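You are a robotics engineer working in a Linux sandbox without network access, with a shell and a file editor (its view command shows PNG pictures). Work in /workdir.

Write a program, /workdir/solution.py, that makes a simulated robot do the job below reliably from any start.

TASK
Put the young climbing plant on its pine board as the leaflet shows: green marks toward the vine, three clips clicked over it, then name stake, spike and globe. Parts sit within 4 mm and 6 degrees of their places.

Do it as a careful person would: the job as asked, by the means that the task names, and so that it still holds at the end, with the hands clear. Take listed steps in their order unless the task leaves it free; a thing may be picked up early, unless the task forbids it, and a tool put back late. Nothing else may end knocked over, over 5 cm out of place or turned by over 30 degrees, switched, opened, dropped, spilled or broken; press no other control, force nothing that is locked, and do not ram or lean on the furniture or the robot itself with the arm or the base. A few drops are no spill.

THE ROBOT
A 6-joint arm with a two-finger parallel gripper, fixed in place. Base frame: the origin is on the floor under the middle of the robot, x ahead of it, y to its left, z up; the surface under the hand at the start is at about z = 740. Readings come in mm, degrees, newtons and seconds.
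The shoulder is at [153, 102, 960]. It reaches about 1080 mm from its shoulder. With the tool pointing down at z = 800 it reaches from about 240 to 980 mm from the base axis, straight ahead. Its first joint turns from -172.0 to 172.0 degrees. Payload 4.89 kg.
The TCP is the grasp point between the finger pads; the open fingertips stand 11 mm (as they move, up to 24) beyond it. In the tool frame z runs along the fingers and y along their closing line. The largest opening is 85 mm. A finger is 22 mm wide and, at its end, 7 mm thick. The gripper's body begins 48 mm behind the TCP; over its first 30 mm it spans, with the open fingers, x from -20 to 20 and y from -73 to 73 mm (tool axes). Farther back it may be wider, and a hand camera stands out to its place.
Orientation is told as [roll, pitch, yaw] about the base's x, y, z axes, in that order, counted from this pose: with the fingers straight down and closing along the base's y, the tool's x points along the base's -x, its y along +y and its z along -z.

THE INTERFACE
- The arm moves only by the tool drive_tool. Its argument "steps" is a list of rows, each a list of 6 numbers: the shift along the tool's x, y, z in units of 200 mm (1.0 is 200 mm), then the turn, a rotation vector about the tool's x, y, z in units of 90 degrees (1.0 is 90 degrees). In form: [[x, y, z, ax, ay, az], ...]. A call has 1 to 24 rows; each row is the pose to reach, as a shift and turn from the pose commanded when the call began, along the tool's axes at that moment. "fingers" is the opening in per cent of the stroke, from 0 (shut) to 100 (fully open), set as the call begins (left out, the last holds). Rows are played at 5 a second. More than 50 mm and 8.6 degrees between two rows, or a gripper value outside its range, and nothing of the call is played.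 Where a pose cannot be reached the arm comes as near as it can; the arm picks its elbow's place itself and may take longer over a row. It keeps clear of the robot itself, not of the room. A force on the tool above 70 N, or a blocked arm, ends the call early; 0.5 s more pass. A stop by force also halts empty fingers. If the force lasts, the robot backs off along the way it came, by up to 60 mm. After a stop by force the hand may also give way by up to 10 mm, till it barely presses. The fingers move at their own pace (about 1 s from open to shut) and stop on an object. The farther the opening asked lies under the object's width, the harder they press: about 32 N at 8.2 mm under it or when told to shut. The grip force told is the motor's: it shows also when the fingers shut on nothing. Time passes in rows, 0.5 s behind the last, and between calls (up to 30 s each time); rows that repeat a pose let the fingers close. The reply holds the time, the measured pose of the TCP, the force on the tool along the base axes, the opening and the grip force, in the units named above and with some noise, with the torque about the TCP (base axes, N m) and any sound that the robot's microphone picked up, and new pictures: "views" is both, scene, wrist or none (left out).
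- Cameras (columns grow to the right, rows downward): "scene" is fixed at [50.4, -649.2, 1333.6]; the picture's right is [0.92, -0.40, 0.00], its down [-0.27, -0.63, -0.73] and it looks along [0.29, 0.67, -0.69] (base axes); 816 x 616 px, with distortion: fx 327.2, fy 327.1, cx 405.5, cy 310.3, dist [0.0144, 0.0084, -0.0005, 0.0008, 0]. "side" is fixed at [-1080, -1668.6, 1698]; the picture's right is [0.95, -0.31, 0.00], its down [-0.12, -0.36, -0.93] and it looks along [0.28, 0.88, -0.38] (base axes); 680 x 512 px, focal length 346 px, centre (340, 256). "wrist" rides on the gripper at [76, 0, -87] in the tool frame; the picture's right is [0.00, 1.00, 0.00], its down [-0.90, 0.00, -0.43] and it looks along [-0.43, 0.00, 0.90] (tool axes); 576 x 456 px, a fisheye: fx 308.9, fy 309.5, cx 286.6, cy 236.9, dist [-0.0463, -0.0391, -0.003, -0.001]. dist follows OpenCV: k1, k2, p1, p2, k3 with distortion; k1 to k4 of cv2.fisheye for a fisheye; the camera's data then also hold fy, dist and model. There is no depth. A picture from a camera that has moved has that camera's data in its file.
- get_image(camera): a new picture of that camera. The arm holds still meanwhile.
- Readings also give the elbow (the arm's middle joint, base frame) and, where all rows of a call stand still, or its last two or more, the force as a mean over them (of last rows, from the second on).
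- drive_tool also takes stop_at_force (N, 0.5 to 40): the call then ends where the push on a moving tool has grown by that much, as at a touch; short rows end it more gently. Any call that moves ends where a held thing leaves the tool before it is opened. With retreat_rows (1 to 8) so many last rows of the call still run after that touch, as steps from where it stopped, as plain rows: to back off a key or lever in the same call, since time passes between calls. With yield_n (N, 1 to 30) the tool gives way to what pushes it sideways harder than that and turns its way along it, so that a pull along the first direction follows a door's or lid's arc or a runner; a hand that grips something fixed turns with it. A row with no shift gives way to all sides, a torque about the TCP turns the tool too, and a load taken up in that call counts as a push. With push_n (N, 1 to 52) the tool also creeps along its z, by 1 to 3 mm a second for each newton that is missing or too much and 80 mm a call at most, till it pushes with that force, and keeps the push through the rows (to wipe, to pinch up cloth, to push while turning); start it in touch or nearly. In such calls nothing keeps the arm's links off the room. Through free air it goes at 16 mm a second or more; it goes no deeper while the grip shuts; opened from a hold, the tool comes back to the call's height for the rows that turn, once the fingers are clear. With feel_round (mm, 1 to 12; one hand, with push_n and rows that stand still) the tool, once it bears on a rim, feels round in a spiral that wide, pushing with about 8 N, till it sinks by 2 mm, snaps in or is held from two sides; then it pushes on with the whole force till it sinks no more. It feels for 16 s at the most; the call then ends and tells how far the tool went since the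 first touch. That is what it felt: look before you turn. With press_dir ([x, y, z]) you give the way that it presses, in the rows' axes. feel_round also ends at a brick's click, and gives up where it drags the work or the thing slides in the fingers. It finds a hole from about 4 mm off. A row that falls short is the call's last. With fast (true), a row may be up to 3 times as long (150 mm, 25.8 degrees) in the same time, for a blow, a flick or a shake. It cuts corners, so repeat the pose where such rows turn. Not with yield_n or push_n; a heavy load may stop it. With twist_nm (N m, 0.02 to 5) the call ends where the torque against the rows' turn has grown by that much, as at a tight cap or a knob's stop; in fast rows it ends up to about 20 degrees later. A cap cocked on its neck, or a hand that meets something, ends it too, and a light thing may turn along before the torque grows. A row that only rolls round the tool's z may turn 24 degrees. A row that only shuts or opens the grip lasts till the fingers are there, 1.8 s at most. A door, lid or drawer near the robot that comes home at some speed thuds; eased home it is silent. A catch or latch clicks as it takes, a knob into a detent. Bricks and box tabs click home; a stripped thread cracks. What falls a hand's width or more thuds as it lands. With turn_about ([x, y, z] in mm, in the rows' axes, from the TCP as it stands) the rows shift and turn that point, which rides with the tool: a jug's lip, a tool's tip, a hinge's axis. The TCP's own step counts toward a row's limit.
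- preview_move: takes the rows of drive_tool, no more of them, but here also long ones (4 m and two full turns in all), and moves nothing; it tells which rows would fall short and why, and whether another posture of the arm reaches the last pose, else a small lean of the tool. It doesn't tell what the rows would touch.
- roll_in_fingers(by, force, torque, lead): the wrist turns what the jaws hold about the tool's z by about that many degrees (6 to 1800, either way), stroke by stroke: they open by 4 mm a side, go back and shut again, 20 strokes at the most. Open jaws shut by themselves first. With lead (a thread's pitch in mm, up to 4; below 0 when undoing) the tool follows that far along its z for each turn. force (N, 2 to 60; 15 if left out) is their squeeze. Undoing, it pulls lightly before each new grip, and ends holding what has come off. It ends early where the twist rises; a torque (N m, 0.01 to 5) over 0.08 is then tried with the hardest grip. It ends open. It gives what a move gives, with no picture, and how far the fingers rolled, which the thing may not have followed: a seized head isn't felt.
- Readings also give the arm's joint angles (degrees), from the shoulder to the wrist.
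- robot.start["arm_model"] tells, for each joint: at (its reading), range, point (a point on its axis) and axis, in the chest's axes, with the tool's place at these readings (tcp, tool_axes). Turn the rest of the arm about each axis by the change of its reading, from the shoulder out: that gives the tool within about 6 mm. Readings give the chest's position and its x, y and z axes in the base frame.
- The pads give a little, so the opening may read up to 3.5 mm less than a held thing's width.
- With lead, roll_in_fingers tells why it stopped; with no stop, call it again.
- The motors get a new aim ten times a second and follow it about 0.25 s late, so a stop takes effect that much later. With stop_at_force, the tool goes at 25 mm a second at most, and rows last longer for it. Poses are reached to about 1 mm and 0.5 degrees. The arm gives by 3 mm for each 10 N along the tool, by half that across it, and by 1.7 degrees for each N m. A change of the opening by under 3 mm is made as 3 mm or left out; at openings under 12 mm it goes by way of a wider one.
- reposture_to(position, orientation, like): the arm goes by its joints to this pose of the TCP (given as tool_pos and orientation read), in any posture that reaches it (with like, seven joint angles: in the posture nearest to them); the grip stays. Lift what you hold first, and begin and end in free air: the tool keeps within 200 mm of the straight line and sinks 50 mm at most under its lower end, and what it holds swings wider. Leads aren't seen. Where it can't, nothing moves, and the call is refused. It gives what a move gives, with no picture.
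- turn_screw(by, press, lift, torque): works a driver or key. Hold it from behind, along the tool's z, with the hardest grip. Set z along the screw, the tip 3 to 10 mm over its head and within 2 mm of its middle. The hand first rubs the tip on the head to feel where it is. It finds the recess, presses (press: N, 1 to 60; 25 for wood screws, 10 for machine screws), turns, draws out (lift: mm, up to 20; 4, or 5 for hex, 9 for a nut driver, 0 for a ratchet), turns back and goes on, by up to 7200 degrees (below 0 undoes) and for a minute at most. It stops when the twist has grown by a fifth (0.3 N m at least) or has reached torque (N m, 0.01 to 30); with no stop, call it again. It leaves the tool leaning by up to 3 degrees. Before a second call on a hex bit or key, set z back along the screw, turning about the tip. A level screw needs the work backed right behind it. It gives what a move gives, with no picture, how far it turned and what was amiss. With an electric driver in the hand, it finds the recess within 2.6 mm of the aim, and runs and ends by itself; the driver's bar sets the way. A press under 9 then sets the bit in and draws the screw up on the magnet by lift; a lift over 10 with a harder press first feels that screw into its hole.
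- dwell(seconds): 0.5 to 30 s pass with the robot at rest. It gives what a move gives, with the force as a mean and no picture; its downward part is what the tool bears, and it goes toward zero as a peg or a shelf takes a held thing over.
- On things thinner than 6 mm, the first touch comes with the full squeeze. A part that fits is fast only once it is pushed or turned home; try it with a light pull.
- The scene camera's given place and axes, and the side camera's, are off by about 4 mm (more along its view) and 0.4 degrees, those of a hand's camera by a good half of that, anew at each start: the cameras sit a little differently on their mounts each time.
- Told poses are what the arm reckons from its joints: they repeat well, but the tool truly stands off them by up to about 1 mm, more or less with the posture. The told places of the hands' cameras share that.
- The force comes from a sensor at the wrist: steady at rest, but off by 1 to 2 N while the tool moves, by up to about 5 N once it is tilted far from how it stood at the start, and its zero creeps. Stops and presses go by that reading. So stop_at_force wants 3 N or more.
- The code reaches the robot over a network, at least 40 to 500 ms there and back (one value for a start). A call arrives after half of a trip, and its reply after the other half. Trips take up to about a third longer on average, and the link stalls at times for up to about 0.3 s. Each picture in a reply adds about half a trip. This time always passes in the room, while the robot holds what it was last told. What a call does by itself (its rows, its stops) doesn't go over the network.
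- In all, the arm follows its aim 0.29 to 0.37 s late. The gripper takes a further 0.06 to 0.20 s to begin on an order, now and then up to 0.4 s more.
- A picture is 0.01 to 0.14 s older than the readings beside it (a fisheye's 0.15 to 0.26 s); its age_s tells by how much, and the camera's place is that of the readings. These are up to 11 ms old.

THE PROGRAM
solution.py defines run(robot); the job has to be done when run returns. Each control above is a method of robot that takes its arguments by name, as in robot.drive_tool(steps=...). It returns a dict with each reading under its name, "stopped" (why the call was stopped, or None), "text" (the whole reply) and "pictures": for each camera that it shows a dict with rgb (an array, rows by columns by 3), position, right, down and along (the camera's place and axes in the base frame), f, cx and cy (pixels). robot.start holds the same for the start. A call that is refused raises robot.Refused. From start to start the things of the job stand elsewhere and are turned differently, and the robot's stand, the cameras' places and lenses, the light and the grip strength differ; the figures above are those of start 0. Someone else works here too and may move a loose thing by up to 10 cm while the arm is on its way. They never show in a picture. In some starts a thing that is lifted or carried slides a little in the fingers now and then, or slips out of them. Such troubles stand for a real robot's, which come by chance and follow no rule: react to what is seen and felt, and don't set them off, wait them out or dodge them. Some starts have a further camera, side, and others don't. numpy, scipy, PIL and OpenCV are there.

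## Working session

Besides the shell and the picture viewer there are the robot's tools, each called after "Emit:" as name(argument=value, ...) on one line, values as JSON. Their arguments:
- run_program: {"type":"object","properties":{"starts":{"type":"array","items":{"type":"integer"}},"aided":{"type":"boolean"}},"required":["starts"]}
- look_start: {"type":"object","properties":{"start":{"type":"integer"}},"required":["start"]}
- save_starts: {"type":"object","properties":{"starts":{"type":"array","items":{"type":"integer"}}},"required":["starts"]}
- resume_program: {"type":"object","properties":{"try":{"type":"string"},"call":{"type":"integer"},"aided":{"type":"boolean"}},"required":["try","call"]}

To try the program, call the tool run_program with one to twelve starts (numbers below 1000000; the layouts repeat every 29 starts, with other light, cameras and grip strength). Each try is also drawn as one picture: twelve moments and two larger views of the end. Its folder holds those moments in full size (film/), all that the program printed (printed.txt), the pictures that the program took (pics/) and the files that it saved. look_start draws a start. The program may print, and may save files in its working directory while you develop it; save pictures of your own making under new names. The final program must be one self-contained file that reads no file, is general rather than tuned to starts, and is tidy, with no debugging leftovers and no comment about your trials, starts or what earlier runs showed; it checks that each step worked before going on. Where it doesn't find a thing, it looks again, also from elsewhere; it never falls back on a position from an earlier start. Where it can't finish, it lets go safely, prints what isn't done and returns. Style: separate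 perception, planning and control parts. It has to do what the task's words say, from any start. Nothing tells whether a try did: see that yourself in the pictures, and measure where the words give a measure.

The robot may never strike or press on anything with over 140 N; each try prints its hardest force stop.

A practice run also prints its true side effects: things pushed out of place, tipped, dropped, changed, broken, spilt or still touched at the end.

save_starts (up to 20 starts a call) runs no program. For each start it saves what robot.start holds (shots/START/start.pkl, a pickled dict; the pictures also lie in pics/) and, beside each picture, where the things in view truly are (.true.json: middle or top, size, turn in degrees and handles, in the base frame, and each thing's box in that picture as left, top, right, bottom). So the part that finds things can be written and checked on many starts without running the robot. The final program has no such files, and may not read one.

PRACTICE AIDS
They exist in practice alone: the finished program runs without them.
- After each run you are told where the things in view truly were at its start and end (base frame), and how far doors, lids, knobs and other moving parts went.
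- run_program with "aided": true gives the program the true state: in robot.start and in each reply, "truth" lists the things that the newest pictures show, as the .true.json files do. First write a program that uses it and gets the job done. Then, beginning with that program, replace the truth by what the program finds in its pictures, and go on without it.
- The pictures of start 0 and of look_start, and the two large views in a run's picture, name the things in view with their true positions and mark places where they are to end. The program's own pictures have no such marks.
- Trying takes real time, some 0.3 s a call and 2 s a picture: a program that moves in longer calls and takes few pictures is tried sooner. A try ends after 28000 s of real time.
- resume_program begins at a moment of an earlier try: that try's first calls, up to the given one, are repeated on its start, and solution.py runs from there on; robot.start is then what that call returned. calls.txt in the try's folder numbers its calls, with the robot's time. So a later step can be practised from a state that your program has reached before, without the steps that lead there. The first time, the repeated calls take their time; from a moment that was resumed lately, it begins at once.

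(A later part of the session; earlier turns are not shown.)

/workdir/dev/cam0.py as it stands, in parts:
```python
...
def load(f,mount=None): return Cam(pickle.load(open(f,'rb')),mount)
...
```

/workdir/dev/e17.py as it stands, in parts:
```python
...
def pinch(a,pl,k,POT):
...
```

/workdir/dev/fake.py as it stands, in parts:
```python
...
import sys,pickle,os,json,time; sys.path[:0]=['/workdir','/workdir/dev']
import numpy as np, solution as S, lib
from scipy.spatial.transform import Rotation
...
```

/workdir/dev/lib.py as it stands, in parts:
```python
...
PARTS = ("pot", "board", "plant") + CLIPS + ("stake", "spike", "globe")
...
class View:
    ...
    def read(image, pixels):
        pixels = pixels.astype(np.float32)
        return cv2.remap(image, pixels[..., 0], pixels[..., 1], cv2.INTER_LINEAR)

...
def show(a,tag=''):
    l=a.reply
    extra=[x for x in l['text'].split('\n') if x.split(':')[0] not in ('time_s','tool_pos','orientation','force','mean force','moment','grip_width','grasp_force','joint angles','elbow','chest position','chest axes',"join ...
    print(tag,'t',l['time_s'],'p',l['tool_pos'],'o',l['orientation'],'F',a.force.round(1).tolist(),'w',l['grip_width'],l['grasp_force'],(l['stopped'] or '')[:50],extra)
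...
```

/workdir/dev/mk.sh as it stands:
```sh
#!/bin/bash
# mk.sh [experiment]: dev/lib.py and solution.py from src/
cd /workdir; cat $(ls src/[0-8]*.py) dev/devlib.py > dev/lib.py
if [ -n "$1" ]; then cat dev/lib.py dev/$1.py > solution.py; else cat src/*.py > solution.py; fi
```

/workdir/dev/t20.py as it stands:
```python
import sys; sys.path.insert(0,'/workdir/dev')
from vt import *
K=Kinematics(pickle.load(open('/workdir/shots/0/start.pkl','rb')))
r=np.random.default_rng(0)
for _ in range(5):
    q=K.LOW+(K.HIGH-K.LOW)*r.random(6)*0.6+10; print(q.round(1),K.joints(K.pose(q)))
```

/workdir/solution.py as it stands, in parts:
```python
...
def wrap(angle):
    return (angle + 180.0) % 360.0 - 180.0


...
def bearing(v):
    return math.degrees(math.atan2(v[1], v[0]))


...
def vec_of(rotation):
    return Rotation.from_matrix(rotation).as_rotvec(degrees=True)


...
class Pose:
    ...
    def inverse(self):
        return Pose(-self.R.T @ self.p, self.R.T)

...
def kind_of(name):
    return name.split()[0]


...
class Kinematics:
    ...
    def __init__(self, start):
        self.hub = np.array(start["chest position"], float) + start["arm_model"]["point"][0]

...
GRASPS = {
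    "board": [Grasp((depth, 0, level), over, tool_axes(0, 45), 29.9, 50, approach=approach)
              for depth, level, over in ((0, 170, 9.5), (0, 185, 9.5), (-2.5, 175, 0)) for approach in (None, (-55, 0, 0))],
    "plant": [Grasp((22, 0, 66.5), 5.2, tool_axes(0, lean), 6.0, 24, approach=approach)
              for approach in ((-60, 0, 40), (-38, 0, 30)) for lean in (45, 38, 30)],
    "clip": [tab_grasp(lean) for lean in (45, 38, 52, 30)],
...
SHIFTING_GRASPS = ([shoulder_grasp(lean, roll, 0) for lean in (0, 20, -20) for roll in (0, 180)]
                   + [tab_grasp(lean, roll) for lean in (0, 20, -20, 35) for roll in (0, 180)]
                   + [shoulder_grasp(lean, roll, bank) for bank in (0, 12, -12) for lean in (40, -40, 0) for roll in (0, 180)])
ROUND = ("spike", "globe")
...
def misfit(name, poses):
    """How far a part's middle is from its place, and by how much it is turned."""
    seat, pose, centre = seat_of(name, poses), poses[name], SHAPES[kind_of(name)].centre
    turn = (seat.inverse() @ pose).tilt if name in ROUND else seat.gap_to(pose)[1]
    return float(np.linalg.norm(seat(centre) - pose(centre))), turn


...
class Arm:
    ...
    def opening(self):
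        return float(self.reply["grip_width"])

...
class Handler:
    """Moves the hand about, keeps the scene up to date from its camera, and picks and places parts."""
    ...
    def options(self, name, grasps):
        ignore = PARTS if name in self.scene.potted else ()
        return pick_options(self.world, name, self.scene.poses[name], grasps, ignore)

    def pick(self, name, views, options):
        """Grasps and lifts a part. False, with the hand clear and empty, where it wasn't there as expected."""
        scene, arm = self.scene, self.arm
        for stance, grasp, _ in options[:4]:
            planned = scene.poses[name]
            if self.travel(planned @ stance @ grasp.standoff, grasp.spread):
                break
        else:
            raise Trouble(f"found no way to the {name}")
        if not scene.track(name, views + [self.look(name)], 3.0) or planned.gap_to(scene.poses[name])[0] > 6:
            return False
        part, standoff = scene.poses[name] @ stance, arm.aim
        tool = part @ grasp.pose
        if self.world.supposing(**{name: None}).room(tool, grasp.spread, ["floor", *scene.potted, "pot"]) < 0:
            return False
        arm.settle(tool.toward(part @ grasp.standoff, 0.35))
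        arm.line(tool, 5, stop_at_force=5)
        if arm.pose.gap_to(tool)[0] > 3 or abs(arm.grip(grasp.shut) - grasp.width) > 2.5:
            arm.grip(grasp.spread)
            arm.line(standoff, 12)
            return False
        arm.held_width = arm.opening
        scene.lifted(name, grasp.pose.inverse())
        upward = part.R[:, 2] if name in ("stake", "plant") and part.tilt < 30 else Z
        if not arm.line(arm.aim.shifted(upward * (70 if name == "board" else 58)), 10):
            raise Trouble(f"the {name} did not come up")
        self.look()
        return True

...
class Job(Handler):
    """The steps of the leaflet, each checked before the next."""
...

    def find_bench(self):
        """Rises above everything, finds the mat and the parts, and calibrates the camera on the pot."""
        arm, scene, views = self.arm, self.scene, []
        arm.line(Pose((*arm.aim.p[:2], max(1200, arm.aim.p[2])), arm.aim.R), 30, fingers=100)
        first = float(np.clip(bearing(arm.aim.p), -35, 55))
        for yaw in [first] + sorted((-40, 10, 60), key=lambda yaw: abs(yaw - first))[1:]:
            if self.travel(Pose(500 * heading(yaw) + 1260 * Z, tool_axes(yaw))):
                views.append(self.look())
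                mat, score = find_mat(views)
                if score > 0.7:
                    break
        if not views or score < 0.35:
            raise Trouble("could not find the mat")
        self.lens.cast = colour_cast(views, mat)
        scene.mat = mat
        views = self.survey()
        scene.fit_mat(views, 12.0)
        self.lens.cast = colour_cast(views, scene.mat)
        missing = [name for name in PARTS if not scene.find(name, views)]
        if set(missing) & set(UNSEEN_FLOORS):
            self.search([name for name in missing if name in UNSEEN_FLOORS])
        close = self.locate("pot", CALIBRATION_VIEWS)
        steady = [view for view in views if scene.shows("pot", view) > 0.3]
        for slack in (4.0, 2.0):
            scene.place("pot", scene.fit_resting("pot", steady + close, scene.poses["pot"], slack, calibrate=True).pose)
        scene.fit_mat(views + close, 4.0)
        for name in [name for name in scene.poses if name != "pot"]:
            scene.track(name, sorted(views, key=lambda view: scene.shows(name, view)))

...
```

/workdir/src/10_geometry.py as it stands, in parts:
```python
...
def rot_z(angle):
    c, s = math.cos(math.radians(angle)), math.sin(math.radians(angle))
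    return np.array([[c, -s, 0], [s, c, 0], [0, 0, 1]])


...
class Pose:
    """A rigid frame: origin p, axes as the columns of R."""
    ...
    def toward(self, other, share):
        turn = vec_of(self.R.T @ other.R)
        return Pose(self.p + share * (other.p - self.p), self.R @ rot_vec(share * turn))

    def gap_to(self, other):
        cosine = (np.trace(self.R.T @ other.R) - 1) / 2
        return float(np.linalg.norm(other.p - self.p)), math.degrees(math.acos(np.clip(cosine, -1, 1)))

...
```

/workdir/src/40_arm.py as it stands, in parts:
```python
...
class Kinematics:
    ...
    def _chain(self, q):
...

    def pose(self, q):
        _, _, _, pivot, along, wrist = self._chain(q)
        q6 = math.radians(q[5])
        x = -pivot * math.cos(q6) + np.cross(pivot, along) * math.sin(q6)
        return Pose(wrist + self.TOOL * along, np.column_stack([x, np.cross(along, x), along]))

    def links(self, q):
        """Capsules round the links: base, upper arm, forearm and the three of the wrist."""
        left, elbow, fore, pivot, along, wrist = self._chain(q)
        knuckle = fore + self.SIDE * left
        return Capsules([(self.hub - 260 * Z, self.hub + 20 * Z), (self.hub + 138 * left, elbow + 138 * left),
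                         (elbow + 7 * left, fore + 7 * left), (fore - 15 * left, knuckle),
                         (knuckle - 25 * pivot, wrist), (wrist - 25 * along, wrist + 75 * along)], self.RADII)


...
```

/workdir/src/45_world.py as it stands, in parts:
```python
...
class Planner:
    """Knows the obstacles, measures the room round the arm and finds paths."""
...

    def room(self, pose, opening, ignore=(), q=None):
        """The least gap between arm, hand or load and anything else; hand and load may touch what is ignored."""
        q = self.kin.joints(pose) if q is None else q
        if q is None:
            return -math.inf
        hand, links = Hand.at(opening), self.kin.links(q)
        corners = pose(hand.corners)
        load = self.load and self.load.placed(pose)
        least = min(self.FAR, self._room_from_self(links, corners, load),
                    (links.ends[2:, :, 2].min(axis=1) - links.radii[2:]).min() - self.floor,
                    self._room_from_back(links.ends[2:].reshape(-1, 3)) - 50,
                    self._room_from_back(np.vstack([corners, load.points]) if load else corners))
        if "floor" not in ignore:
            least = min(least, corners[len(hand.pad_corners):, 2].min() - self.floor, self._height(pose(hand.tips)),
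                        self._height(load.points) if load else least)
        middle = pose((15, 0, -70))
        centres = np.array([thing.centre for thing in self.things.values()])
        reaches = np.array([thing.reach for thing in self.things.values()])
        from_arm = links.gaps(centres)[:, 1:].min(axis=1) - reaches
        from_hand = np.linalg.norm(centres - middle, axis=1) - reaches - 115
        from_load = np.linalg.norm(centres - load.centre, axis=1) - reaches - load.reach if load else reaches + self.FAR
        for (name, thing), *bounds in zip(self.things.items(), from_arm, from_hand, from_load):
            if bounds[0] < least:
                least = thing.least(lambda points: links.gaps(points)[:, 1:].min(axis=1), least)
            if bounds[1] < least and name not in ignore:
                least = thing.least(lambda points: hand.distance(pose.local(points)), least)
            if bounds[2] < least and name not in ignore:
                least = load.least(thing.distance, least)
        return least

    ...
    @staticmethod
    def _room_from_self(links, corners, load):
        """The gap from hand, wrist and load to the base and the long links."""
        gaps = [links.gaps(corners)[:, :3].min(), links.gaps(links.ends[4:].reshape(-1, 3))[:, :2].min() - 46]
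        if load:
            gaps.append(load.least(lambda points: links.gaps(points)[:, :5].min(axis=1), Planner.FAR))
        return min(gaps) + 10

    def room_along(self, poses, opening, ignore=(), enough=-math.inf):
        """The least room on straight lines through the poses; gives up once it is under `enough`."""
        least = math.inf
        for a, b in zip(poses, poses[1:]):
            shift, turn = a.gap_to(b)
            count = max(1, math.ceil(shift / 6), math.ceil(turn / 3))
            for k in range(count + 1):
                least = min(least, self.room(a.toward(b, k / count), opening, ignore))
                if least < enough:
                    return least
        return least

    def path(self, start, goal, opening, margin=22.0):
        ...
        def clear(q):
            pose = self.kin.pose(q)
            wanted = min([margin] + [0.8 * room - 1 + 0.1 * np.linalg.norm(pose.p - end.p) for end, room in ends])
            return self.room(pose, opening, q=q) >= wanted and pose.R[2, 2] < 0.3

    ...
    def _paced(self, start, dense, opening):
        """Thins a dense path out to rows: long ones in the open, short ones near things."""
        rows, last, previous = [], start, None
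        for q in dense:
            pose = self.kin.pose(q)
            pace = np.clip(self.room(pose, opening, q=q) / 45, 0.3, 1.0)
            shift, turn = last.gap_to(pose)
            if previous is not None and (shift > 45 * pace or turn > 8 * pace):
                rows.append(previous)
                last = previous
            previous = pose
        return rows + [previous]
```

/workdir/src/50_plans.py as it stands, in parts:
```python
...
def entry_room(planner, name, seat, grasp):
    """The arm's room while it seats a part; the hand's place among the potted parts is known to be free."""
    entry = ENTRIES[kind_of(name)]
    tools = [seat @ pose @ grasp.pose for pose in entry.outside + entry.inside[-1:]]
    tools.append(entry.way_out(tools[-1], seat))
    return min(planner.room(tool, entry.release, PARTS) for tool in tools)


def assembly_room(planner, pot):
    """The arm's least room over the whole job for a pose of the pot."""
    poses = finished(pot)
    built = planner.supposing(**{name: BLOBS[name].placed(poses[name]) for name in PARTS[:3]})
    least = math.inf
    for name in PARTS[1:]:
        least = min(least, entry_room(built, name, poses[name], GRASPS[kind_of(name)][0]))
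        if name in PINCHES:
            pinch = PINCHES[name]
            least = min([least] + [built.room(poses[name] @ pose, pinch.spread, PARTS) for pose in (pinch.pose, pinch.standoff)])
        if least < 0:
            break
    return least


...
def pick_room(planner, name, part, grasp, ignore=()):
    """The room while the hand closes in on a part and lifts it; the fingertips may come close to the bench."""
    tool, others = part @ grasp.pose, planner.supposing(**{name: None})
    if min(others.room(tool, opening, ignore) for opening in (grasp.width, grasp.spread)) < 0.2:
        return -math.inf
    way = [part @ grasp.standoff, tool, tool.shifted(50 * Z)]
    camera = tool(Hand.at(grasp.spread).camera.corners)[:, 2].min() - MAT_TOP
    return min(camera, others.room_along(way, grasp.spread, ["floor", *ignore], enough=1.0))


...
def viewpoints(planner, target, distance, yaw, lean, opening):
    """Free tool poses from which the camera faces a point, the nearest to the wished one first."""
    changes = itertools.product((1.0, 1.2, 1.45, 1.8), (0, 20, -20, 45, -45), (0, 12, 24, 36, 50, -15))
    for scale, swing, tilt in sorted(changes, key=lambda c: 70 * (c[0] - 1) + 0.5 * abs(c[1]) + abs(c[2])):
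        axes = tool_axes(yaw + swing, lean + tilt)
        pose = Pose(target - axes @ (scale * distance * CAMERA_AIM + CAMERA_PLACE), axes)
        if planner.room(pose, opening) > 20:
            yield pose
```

```bash
cd /workdir && python3 - <<'EOF'
p='src/40_arm.py'; s=open(p).read()
old=s[s.index("    def pose(self, q):"):s.index("    def links(self, q):")]
new='''    def pose(self, q):
        _, _, _, pivot, along, wrist = self._chain(q)
        side = pivot[[1, 2, 0]] * along[[2, 0, 1]] - pivot[[2, 0, 1]] * along[[1, 2, 0]]
        return Pose(wrist + self.TOOL * along, np.array([-pivot, side, along]).T @ rot_z(q[5]))

'''
s=s.replace(old,new)
open(p,'w').write(s)
p='src/45_world.py'; s=open(p).read()
s=s.replace("def room(self, pose, opening, ignore=(), q=None):\n        \"\"\"The least gap between arm, hand or load and anything else; hand and load may touch what is ignored.\"\"\"",
"def room(self, pose, opening, ignore=(), q=None, plenty=FAR):\n        \"\"\"The least gap, up to `plenty`, between arm, hand or load and the rest; hand and load may touch what is ignored.\"\"\"")
s=s.replace("least = min(self.FAR, self._room_from_self(links, corners, load),","least = min(self._room_from_self(links, corners, load, plenty),")
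s=s.replace("def _room_from_self(links, corners, load):","def _room_from_self(links, corners, load, plenty):")
s=s.replace("[:, :5].min(axis=1), Planner.FAR))\n        return min(gaps) + 10","[:, :5].min(axis=1), plenty))\n        return min(min(gaps) + 10, plenty)")
s=s.replace("""            return self.room(pose, opening, q=q) >= wanted and pose.R[2, 2] < 0.3""","""            return pose.R[2, 2] < 0.3 and self.room(pose, opening, q=q, plenty=wanted) >= wanted""")
s=s.replace("""        for q in dense:
            pose = self.kin.pose(q)
            pace = np.clip(self.room(pose, opening, q=q) / 45, 0.3, 1.0)
""","""        for k, q in enumerate(dense):
            pose = self.kin.pose(q)
            if k % 3 == 0:
                pace = max(self.room(pose, opening, q=q, plenty=45) / 45, 0.3)
""")
s=s.replace("rows, last, previous = [], start, None","rows, last, previous, pace = [], start, None, 1.0")
s=s.replace("""        least = math.inf
        for a, b in zip(poses, poses[1:]):
            shift, turn = a.gap_to(b)
            count = max(1, math.ceil(shift / 6), math.ceil(turn / 3))
            for k in range(count + 1):
                least = min(least, self.room(a.toward(b, k / count), opening, ignore))
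""","""        least = self.FAR
        for a, b in zip(poses, poses[1:]):
            shift, turn = a.gap_to(b)
            count = max(1, math.ceil(shift / 6), math.ceil(turn / 3))
            for k in range(count + 1):
                least = self.room(a.toward(b, k / count), opening, ignore, plenty=least)
""")
open(p,'w').write(s)
p='src/50_plans.py'; s=open(p).read()
s=s.replace("return min(planner.room(tool, entry.release, PARTS) for tool in tools)","return min(planner.room(tool, entry.release, PARTS, plenty=25) for tool in tools)")
s=s.replace("[built.room(poses[name] @ pose, pinch.spread, PARTS) for pose in (pinch.pose, pinch.standoff)])","[built.room(poses[name] @ pose, pinch.spread, PARTS, plenty=25)\n                                   for pose in (pinch.pose, pinch.standoff)])")
s=s.replace("if min(others.room(tool, opening, ignore) for opening in (grasp.width, grasp.spread)) < 0.2:","if any(others.room(tool, opening, ignore, plenty=1) < 0.2 for opening in (grasp.width, grasp.spread)):")
s=s.replace("if planner.room(pose, opening) > 20:","if planner.room(pose, opening, plenty=21) > 20:")
open(p,'w').write(s)
EOF
dev/mk.sh && python3 dev/t20.py && export OMP_NUM_THREADS=1 OPENBLAS_NUM_THREADS=1 && python3 -m cProfile -s cumtime dev/fake.py 0 | head -40
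```

```text
[-27.7 -40.9  22.6 -41.8  94.2  26.2] [105.41 -15.33  71.09  69.26  70.07 160.83]
[ -33.5    8.8   67.3  136.2   94.4 -159.4] [ -33.53    8.79   67.27  136.22   94.41 -159.44]
[ 14.6 -66.4  83.8 -11.   98.7 -49.5] [122.49 -39.43 103.95  64.51  60.42  56.12]
[-92.5 -24.3  21.5 -20.9  81.2 -28. ] None
[-31.8 -28.6 107.6 145.1  82.5 -27.3] [-31.85 -28.56 107.55 145.09  82.52 -27.31]
0 215c 76p 491s cpu 63 bo:0/48 pl:0/34 cl1:1/12 cl2:s/17 cl2:0/21 cl3:s/59 cl3:0/21 st:0/46 sp:0/17 gl:0/35 
         12730078 function calls (12705395 primitive calls) in 65.904 seconds

   Ordered by: cumulative time

   ncalls  tottime  percall  cumtime  percall filename:lineno(function)
    379/1    0.008    0.000   65.906   65.906 {built-in method builtins.exec}
        1    0.000    0.000   65.906   65.906 fake.py:1(<module>)
        1    0.000    0.000   63.172   63.172 fake.py:35(dry)
        1    0.000    0.000   62.920   62.920 solution.py:2007(work)
       10    0.000    0.000   62.920    6.292 solution.py:1989(attempt)
    27115    2.906    0.000   53.033    0.002 solution.py:1108(room)
        8    0.001    0.000   45.446    5.681 solution.py:1922(seat)
       48    0.003    0.000   44.518    0.927 solution.py:1659(travel)
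       48    0.037    0.001   43.960    0.916 solution.py:1174(path)
        3    0.000    0.000   37.634   12.545 solution.py:1982(fit_clip)
       25    0.148    0.006   37.031    1.481 solution.py:1205(_detour)
    17897    0.467    0.000   36.730    0.002 solution.py:1181(clear)
     2155    0.032    0.000   33.709    0.016 solution.py:1186(free)
     2211    0.027    0.000   32.846    0.015 {built-in method builtins.all}
    18320    0.218    0.000   32.824    0.002 solution.py:1189(<genexpr>)
        8    0.000    0.000   31.457    3.932 solution.py:1767(take)
   143162    1.783    0.000   26.123    0.000 solution.py:197(least)
1250/1249    0.006    0.000   22.889    0.018 {built-in method builtins.next}
     1747    0.011    0.000   22.882    0.013 solution.py:1223(<genexpr>)
   143589   10.530    0.000   14.842    0.000 solution.py:972(gaps)
      418    0.014    0.000   14.122    0.034 solution.py:1477(pick_room)
       26    0.000    0.000   14.004    0.539 solution.py:1734(options)
       26    0.011    0.000   13.972    0.537 solution.py:1487(pick_options)
    80513    0.183    0.000   13.803    0.000 solution.py:1133(<lambda>)
    80513    7.998    0.000   12.844    0.000 solution.py:1059(distance)
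       22    0.000    0.000   12.711    0.578 fake.py:47(look_at)
       22    0.001    0.000   12.710    0.578 solution.py:1681(look_at)
      257    0.081    0.000   12.688    0.049 solution.py:1162(room_along)
       12    0.001    0.000   12.414    1.034 solution.py:1707(locate)
        3    0.000    0.000    9.694    3.231 solution.py:1958(click)
       25    0.004    0.000    9.601    0.384 solution.py:1232(_shortened)
        2    0.000    0.000    8.587    4.293 fake.py:44(set_aside)
        2    0.000    0.000    8.587    4.293 solution.py:1785(set_aside)
    27023    0.323    0.000    7.721    0.000 solution.py:1154(_room_from_self)
```

```bash
cd /workdir && export OMP_NUM_THREADS=1 OPENBLAS_NUM_THREADS=1 && cp solution.py v/solution_dry.py && (mkdir -p v/dry && sed 's/import numpy as np, solution as S, lib/import numpy as np, lib; sys.path.insert(0,"\/workdir\/v"); import solution_dry as S/' dev/fake.py > dev/fake2.py; nohup python3 dev/fake2.py $(seq 1 28) > v/dry/all.txt 2>&1 &) ; ls runs/029_start13 runs/029_start13/pics | head -40; cat runs/029_start13/calls.txt | head -8; cat runs/028_start0/calls.txt | tail -5; cat runs/029_start13/pics/*.json | head -c 900; python3 -c "
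import pickle,glob
d=pickle.load(open('runs/028_start0/g8.pkl','rb')); print(d.keys()); print(d['truth'])"; df -h /workdir | tail -1
```

```text
runs/029_start13:
board.pkl
calls.txt
clip0.pkl
clip1.pkl
clip2.pkl
film
film.png
globe.pkl
o0.pkl
pics
plant.pkl
pot0.pkl
pot1.pkl
pot2.pkl
pot3.pkl
pot4.pkl
printed.txt
s0.pkl
s1.pkl
s2.pkl
solution.py
spike.pkl
stake.pkl

runs/029_start13/pics:
000_scene.json
000_scene.png
000_side.json
000_side.png
000_wrist.json
000_wrist.png
003_wrist.json
003_wrist.png
004_scene.json
004_scene.png
006_wrist.json
006_wrist.png
009_wrist.json
009_wrist.png
1 1.6 s drive_tool
2 3.6 s drive_tool
3 3.7 s get_image
4 3.8 s get_image
5 7.5 s drive_tool
6 7.5 s get_image
7 9.8 s drive_tool
8 9.8 s get_image
293 564.7 s drive_tool
294 564.9 s get_image
295 565.1 s get_image
296 566.6 s drive_tool
297 566.8 s get_image
{"position": [50.7, -499.1, 1334.4], "right": [0.7405, -0.6721, 0.0], "down": [-0.2586, -0.285, -0.923], "along": [0.6203, 0.6835, -0.3849], "f": 405.8, "cx": 405.5, "cy": 310.3, "fy": 405.7, "dist": [0.0144, 0.0084, -0.0005, 0.0008, 0], "model": "radial", "age_s": 0.122}{"position": [354.1, -2335.0, 1698.0], "right": [0.9407, 0.3392, 0.0], "down": [0.1258, -0.3489, -0.9287], "along": [-0.315, 0.8736, -0.3709], "f": 350.7, "cx": 340.0, "cy": 256.0, "age_s": 0.103}{"position": [408.2, -340.5, 1178.6], "right": [-0.0014, 1.0, 0.0002], "down": [0.9022, 0.0012, 0.4313], "along": [0.4313, 0.0007, -0.9022], "f": 308.9, "cx": 286.6, "cy": 236.9, "fy": 309.5, "dist": [-0.0463, -0.0391, -0.003, -0.001], "model": "fisheye", "age_s": 0.181}{"position": [346.7, -244.6, 1345.7], "right": [0.5721, 0.8202, 0.002], "down": [0.7398, -0.5171, 0.4304], "along": [0.3541, -0.2448, -0.9026], "f": 308.9, "cx":dict_keys(['position', 'right', 'down', 'along',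 'f', 'cx', 'cy', 'fy', 'dist', 'model', 'age_s', 'rgb', 'tool_pos', 'orientation', 'truth', 'grip'])
[{'name': 'filled nursery pot', 'centre': [582.0, -280.0, 811.0], 'size': [154.0, 154.0, 125.0], 'yaw': -27.0, 'tilt': 0, 'foot_top_z': [749.0, 874.0]}, {'name': 'notched pine board', 'centre': [595.0, -254.0, 979.0], 'size': [30.0, 400.0, 12.0], 'yaw': -27.0, 'tilt': 90, 'foot_top_z': [779.0, 1179.0]}, {'name': 'young climbing plant', 'centre': [580.0, -287.0, 980.0], 'size': [256.0, 68.0, 338.0], 'yaw': -27.0, 'tilt': 0, 'foot_top_z': [811.0, 1149.0]}, {'name': 'white name stake', 'centre': [526.0, -290.0, 868.0], 'size': [46.0, 2.0, 88.0], 'yaw': -27.0, 'tilt': 6, 'foot_top_z': [824.0, 912.0]}, {'name': 'clay watering spike', 'centre': [611.0, -326.0, 843.0], 'size': [30.0, 29.0, 78.0], 'yaw': -174.0, 'tilt': 0, 'foot_top_z': [804.0, 882.0]}, {'name': 'blue watering globe', 'centre': [611.0, -327.0, 892.0], 'size': [48.0, 48.0, 96.0], 'yaw': 32.0, 'tilt': 0, 'foot_top_z': [844.0, 940.0]}, {'name': 'green vine clip', 'centre': [589.0, -266.0, 994.0], 'size': [33.0, 14.0, 42.0], 'yaw': -27.0, 'tilt': 90, 'foot_top_z': [986.0, 1002.0]}, {'name': 'green vine clip', 'centre': [589.0, -266.0, 924.0], 'size': [33.0, 14.0, 42.0], 'yaw': -27.0, 'tilt': 90, 'foot_top_z': [916.0, 932.0]}, {'name': 'green vine clip', 'centre': [589.0, -266.0, 1064.0], 'size': [33.0, 14.0, 42.0], 'yaw': -27.0, 'tilt': 90, 'foot_top_z': [1057.0, 1071.0]}, {'name': 'staking kit board', 'centre': [536.0, -279.0, 761.0], 'size': [840.0, 320.0, 43.0], 'yaw': -91.0, 'tilt': 0, 'foot_top_z': [740.0, 783.0]}, {'name': 'staking leaflet', 'centre': [905.0, -414.0, 873.0], 'size': [420.0, 193.0, 265.0], 'yaw': -104.0, 'tilt': 0, 'foot_top_z': [740.0, 1005.0]}]
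/dev/vda        252G  2.5G   79G   4% /
```

```bash
cd /workdir && cat > dev/log.py <<'EOF'

# ---------------------------------------------------------------- development logging
import pickle, sys, time, base64, traceback
np.set_printoptions(precision=1, suppress=True, linewidth=200)
class D: calls=0; truth=None; meta={}; job=None; t=0; fmax=0
KEY={'pot':('nursery',(0,0,62.5)),'board':('pine',(0,0,200)),'plant':('climbing',(9,0,169)),'stake':('name',(0,0,44)),'spike':('spike',(0,0,39)),'globe':('globe',(0,0,48)),'clip':('clip',(0,0,0))}
def err(name,pose):
    k,c=KEY[kind_of(name)]; c=pose(c); T=[t for t in D.truth or [] if k in t['name']]
    if not T: return f'at{c.round(0)}'
    t=min(T,key=lambda t:np.linalg.norm(c-t['centre'])); e=c-t['centre']; kind=kind_of(name)
    yaw=wrap(pose.yaw-90-t['yaw']); tl=pose.tilt
    if kind=='board' and pose.tilt>45: yaw=wrap(bearing(pose.R[:,2])-90-t['yaw'])
    if kind in('board','clip'): tl=90-tl
    return f'e{e} y{(yaw+90)%180-90 if kind not in ROUND else 0:.1f} t{tl:.0f}/{t["tilt"]}'
def where(n=4,skip=2):
    f=sys._getframe(skip); out=[]
    while f:
        if f.f_code.co_name not in('w','<genexpr>','attempt','work','run','_run','play','picture','look','<module>') and 'solution' in f.f_code.co_filename: out.append(f.f_code.co_name)
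        f=f.f_back
    return '<'.join(out[:n])
def L(*a): print(f'[{D.calls} {D.t:.0f}s]',*a,flush=True)
class Spy:
    def __init__(s,r): s.r=r; s.start=r.start; s.Refused=r.Refused
    def __getattr__(s,name):
        def w(**k):
            r=getattr(s.r,name)(**k); D.calls+=1; D.t=r.get('time_s',D.t)
            if name=='get_image':
                D.truth=r.get('truth'); j=D.job; rep={**j.arm.reply,**r}
                D.meta[D.calls]=dict(tool_pos=rep['tool_pos'],orientation=rep['orientation'],grip=rep['grip_width'],truth=D.truth,where=where(),state=state(j))
                pickle.dump(D.meta,open('meta.pkl','wb'))
            else:
                heard=[l for l in r['text'].splitlines() if l.startswith('heard')]; F=np.array(r['force'])
                if r['stopped'] or heard or 'stop_at_force' in k or ('fingers' in k and len(k.get('steps',()))==4) or np.linalg.norm(F-D.f0)>3.5:
                    L(' move',where(3),'F',F,'w',r['grip_width'],'g',r['grasp_force'],'p',r['tool_pos'],(r['stopped'] or '')[:70],*heard)
                D.f0=F
            return r
        return w
D.f0=np.zeros(3)
def pk(P): return None if P is None else (P.p,P.R)
def up(x): return None if x is None else Pose(*x)
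def state(j):
    s=j.scene; return dict(mat=pk(s.mat),poses={k:pk(v) for k,v in s.poses.items()},potted=list(s.potted),held=s.held,hold=pk(s.hold),mount=pk(j.lens.mount),cast=j.lens.cast,done=list(j.done),hub=j.planner.kin.hub,aim=pk(j.arm.aim),hw=j.arm.held_width,calls=D.calls)
def spy(cls,name,report):
    old=getattr(cls,name)
    def w(s,*a,**k):
        r=old(s,*a,**k); report(s,r,*a,**k); return r
    setattr(cls,name,w)
_fit=fit_shape
def fit_shape(*a,**k):
    r=_fit(*a,**k); D.best=max(getattr(D,'best',(0,0)),(round(r.shares[-1],2),int(r.counts[-1]))); return r
def last():
    b=getattr(D,'best',0); D.best=(0,0); return f'{b[0]}/{b[1]}' if b else ''
spy(Scene,'track',lambda s,r,name,*a,**k:L('track',name,'ok' if r else 'NO',last(),err(name,s.poses[name]),where(2,3)))
spy(Scene,'find',lambda s,r,name,*a,**k:L('find',name,'ok' if r else 'NO',last(),err(name,s.poses[name]) if r else '',where(2,3)))
def _weighed(s,r,v):
    d=D.hold.inverse()@s.hold; L('weigh',s.held,'ok' if r else 'NO',last(),err(s.held,v.tool@s.hold),'d',np.r_[d.p,vec_of(d.R)],where(2,3))
spy(Scene,'weigh',_weighed)
spy(Scene,'lifted',lambda s,r,n,h:setattr(D,'hold',h))
spy(Job,'sits',lambda s,r,name,*a:L('SITS',name,r,np.array(misfit(name,s.scene.poses)) if name in s.scene.poses else ''))
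spy(Job,'find_bench',lambda s,r:L('mount',s.lens.mount.p,vec_of(s.lens.mount.R).round(2).tolist(),'mat',s.scene.mat.p,round(s.scene.mat.yaw,1)))
_pick=Handler.pick
def pick(s,name,views,options):
    st,g,r=options[0]; G=GRASPS[kind_of(name)]; L('PICK',name,G.index(g) if g in G else f's{SHIFTING_GRASPS.index(g)}',f'tilt {st.tilt:.0f} room {r:.0f}'); r=_pick(s,name,views,options); r or L('PICK FAILED'); return r
Handler.pick=pick
_attempt=Job.attempt
def attempt(s,label,*a):
    if label in s.done: return
    D.meta['step '+label]=state(s); L('=====',label,f'cpu {time.process_time():.0f}'); _attempt(s,label,*a)
Job.attempt=attempt
_init=Job.__init__
def init(s,robot):
    st=STATE and pickle.loads(base64.b64decode(STATE))
    if st: robot.start={**robot.start,'chest position':st['hub'],'arm_model':{'point':[np.zeros(3)]}}
    _init(s,robot); D.job=s
    if st:
        c=s.scene; c.mat=up(st['mat']); c.poses={k:up(v) for k,v in st['poses'].items()}; c.potted=st['potted']; c.held=st['held']; c.hold=D.hold=up(st['hold'])
        s.lens.mount=up(st['mount']); s.lens.cast=st['cast']; s.done=st['done']; s.arm.aim=up(st['aim']); s.arm.held_width=st['hw']; D.calls=st['calls']
Job.__init__=init
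_run=run
def run(robot):
    try: _run(Spy(robot))
    except Exception: traceback.print_exc(file=sys.stdout)
    pickle.dump(D.meta,open('meta.pkl','wb')); L('END',f'cpu {time.process_time():.0f}')
STATE=None
EOF
cat > dev/mklog.py <<'EOF'
# mklog.py [run folder, step]: solution.py with logging, optionally set to resume at a step
import sys,pickle,base64,glob
s=''.join(open(f).read() for f in sorted(glob.glob('/workdir/src/*.py')))
open('/workdir/dev/full.py','w').write(s)
s+=open('/workdir/dev/log.py').read()
if len(sys.argv)>1:
    m=pickle.load(open(f'/workdir/runs/{sys.argv[1]}/meta.pkl','rb')); k=sys.argv[2]
    st=m[int(k)]['state'] if k.isdigit() else m['step '+k]; print('resume at call',st['calls'])
    s+=f'STATE={base64.b64encode(pickle.dumps(st))!r}\n'
open('/workdir/solution.py','w').write(s)
EOF
python3 dev/mklog.py; cat v/dry/all.txt
```

```text
1 206c 72p 470s cpu 42 bo:0/48 pl:0/34 cl1:0/21 cl2:0/14 cl3:s/3 cl3:0/21 st:0/46 sp:0/14 gl:0/15 
```

Emit:
run_program(starts=[0], aided=true)

```text
start 0: the program ran to its end; ended at 766 s after 420 calls; force stops 0; side effects: none; picture: runs/030_start0/film.png
truly, at the start (base frame, mm): filled nursery pot middle [581.0, -280.0, 811.0], turned -91.0 degrees; notched pine board middle [431.0, -66.0, 767.0], turned -1.0 degrees; young climbing plant middle [580.0, -30.0, 918.0], turned -91.0 degrees; white name stake middle [435.0, -627.0, 797.0], turned -91.0 degrees; clay watering spike middle [668.0, -480.0, 788.0], turned 149.0 degrees; blue watering globe middle [529.0, -553.0, 797.0], turned -31.0 degrees; green vine clip middle [478.0, -397.0, 756.0], turned -158.0 degrees; green vine clip middle [482.0, -483.0, 756.0], turned -44.0 degrees; green vine clip middle [366.0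, -449.0, 754.0], turned -92.0 degrees; staking kit board middle [536.0, -279.0, 761.0], turned -91.0 degrees; staking leaflet middle [905.0, -414.0, 873.0], turned -104.0 degrees
truly, at the end (base frame, mm): filled nursery pot middle [640.0, -183.0, 811.0], turned -31.0 degrees; notched pine board middle [655.0, -158.0, 979.0], turned -31.0 degrees; young climbing plant middle [635.0, -191.0, 980.0], turned -31.0 degrees; white name stake middle [434.0, -626.0, 797.0], turned -91.0 degrees; clay watering spike middle [668.0, -480.0, 788.0], turned 149.0 degrees; blue watering globe middle [530.0, -553.0, 797.0], turned -31.0 degrees; green vine clip middle [479.0, -396.0, 756.0], turned -158.0 degrees; green vine clip middle [482.0, -483.0, 756.0], turned -44.0 degrees; green vine clip middle [365.0, -449.0, 754.0], turned -91.0 degrees
truly, parts that move: mailer left front ear turns from 90 (shut) to 0 (open) degrees: -0 at the start, -0 to -0 on the way, -0 at the end; mailer front wall turns from 90 (shut) to 0 (open) degrees: 0 at the start, 0 to 0 on the way, 0 at the end; mailer left inner wall turns from 90 (shut) to 0 (open) degrees: 0 at the start, 0 to 0 on the way, 0 at the end; mailer left outer wall turns from 90 (shut) to 0 (open) degrees: -0 at the start, -0 to -0 on the way, -0 at the end
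 5.5 -0.7 -2.1 -0.7 -0.8 -1. ] insert<seat
[381 700s] track pot ok 0.96/114 e[0.8 1.9 1.8] y0.7 t0/0 sight_seat<insert
[385 705s] weigh plant ok 0.61/91 e[3.5 3.2 2.7] y0.7 t0/1 d [ 5.5 -1.  -2.2 -0.6 -0.4 -0.3] insert<seat
[385 705s] track pot ok 0.98/188 e[0.8 1.4 2.1] y0.7 t0/0 sight_seat<insert
[389 712s]  move line<insert<seat F [ 0.1 -2.8 -3.1] w 6.0 g 30.8 p [635.8, -191.4, 909.3] 
[390 714s]  move line<insert<seat F [ 0.  -3.  -1.8] w 6.0 g 30.8 p [636.1, -190.5, 895.3] stopped in row 6: the force on the tool changed by as much as was aske
[391 716s]  move grip<release<insert F [-0.9 -3.4 -2.7] w 20.0 g 0.0 p [636.1, -190.4, 895.3] 
[393 718s] track pot ok 0.88/198 e[0.5 1.9 2. ] y0.7 t0/0 sits<seat
[393 718s] track plant ok 0.81/88 e[-0.1 -3.6  3.8] y-0.0 t1/0 sits<seat
[393 718s] SITS plant False [7.4 1.7]
[395 722s] track plant ok 0.76/110 e[  0.5 -15.6   8. ] y-1.9 t5/0 locate<take
[395 722s] PICK plant 0 tilt 0 room 60
[396 725s]  move grip<travel<pick F [-0.6 -1.4 -1.5] w 23.9 g 0.0 p [645.2, -273.5, 997.6] 
[398 728s] track plant ok 0.76/94 e[ 2.2 -1.7  3.9] y1.3 t1/0 pick<pick
[402 735s]  move line<pick<pick F [-0.9 -3.8 -2.5] w 23.9 g 0.0 p [636.6, -191.1, 894.6] 
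[403 738s]  move grip<pick<pick F [-0.5 -3.7 -2.7] w 6.0 g 30.5 p [636.6, -191.1, 894.7] 
[405 740s] weigh plant ok 0.57/91 e[ 1.6 -1.6  1.8] y1.1 t2/0 d [ 5.5 -0.9 -2.  -0.5 -2.1 -0.2] pick<pick
[407 742s] weigh plant ok 0.62/94 e[1.4 0.1 2.1] y0.9 t1/2 d [ 5.4 -0.8 -1.7 -0.7 -1.5 -0.4] insert<seat
[407 742s] track pot ok 0.94/116 e[0.7 2.2 1.8] y0.7 t0/0 sight_seat<insert
[411 747s] weigh plant ok 0.63/82 e[ 1.2 -0.2  2.2] y0.4 t0/2 d [ 5.5 -1.1 -1.8 -0.6 -1.8 -0.5] insert<seat
[411 747s] track pot ok 0.98/189 e[0.7 1.8 2.1] y0.7 t0/0 sight_seat<insert
[415 755s]  move line<insert<seat F [ 0.9 -1.2 -2.6] w 6.0 g 30.8 p [635.7, -190.8, 909.2] 
[416 757s]  move line<insert<seat F [-0.2 -3.3 -1.9] w 6.0 g 30.7 p [636.7, -189.9, 894.8] stopped in row 6: the force on the tool changed by as much as was aske
[417 759s]  move grip<release<insert F [-0.4 -3.6 -2.6] w 20.0 g 0.2 p [636.7, -189.9, 894.8] 
[419 761s] track pot ok 0.86/200 e[1.4 1.5 1.9] y0.6 t0/0 sits<seat
[419 761s] track plant ok 0.77/90 e[ 0.6 -2.8  4.4] y0.5 t1/0 sits<seat
[419 761s] SITS plant False [7.4 1.3]
plant: the plant does not sit right
Not done: plant, clip 1, clip 2, clip 3, stake, spike, globe
[420 766s]  move travel<withdraw F [ 0.2 -0.4 -0.6] w 20.0 g 0.0 p [450.7, -166.1, 1260.2] 
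[420 766s] END cpu 109
```

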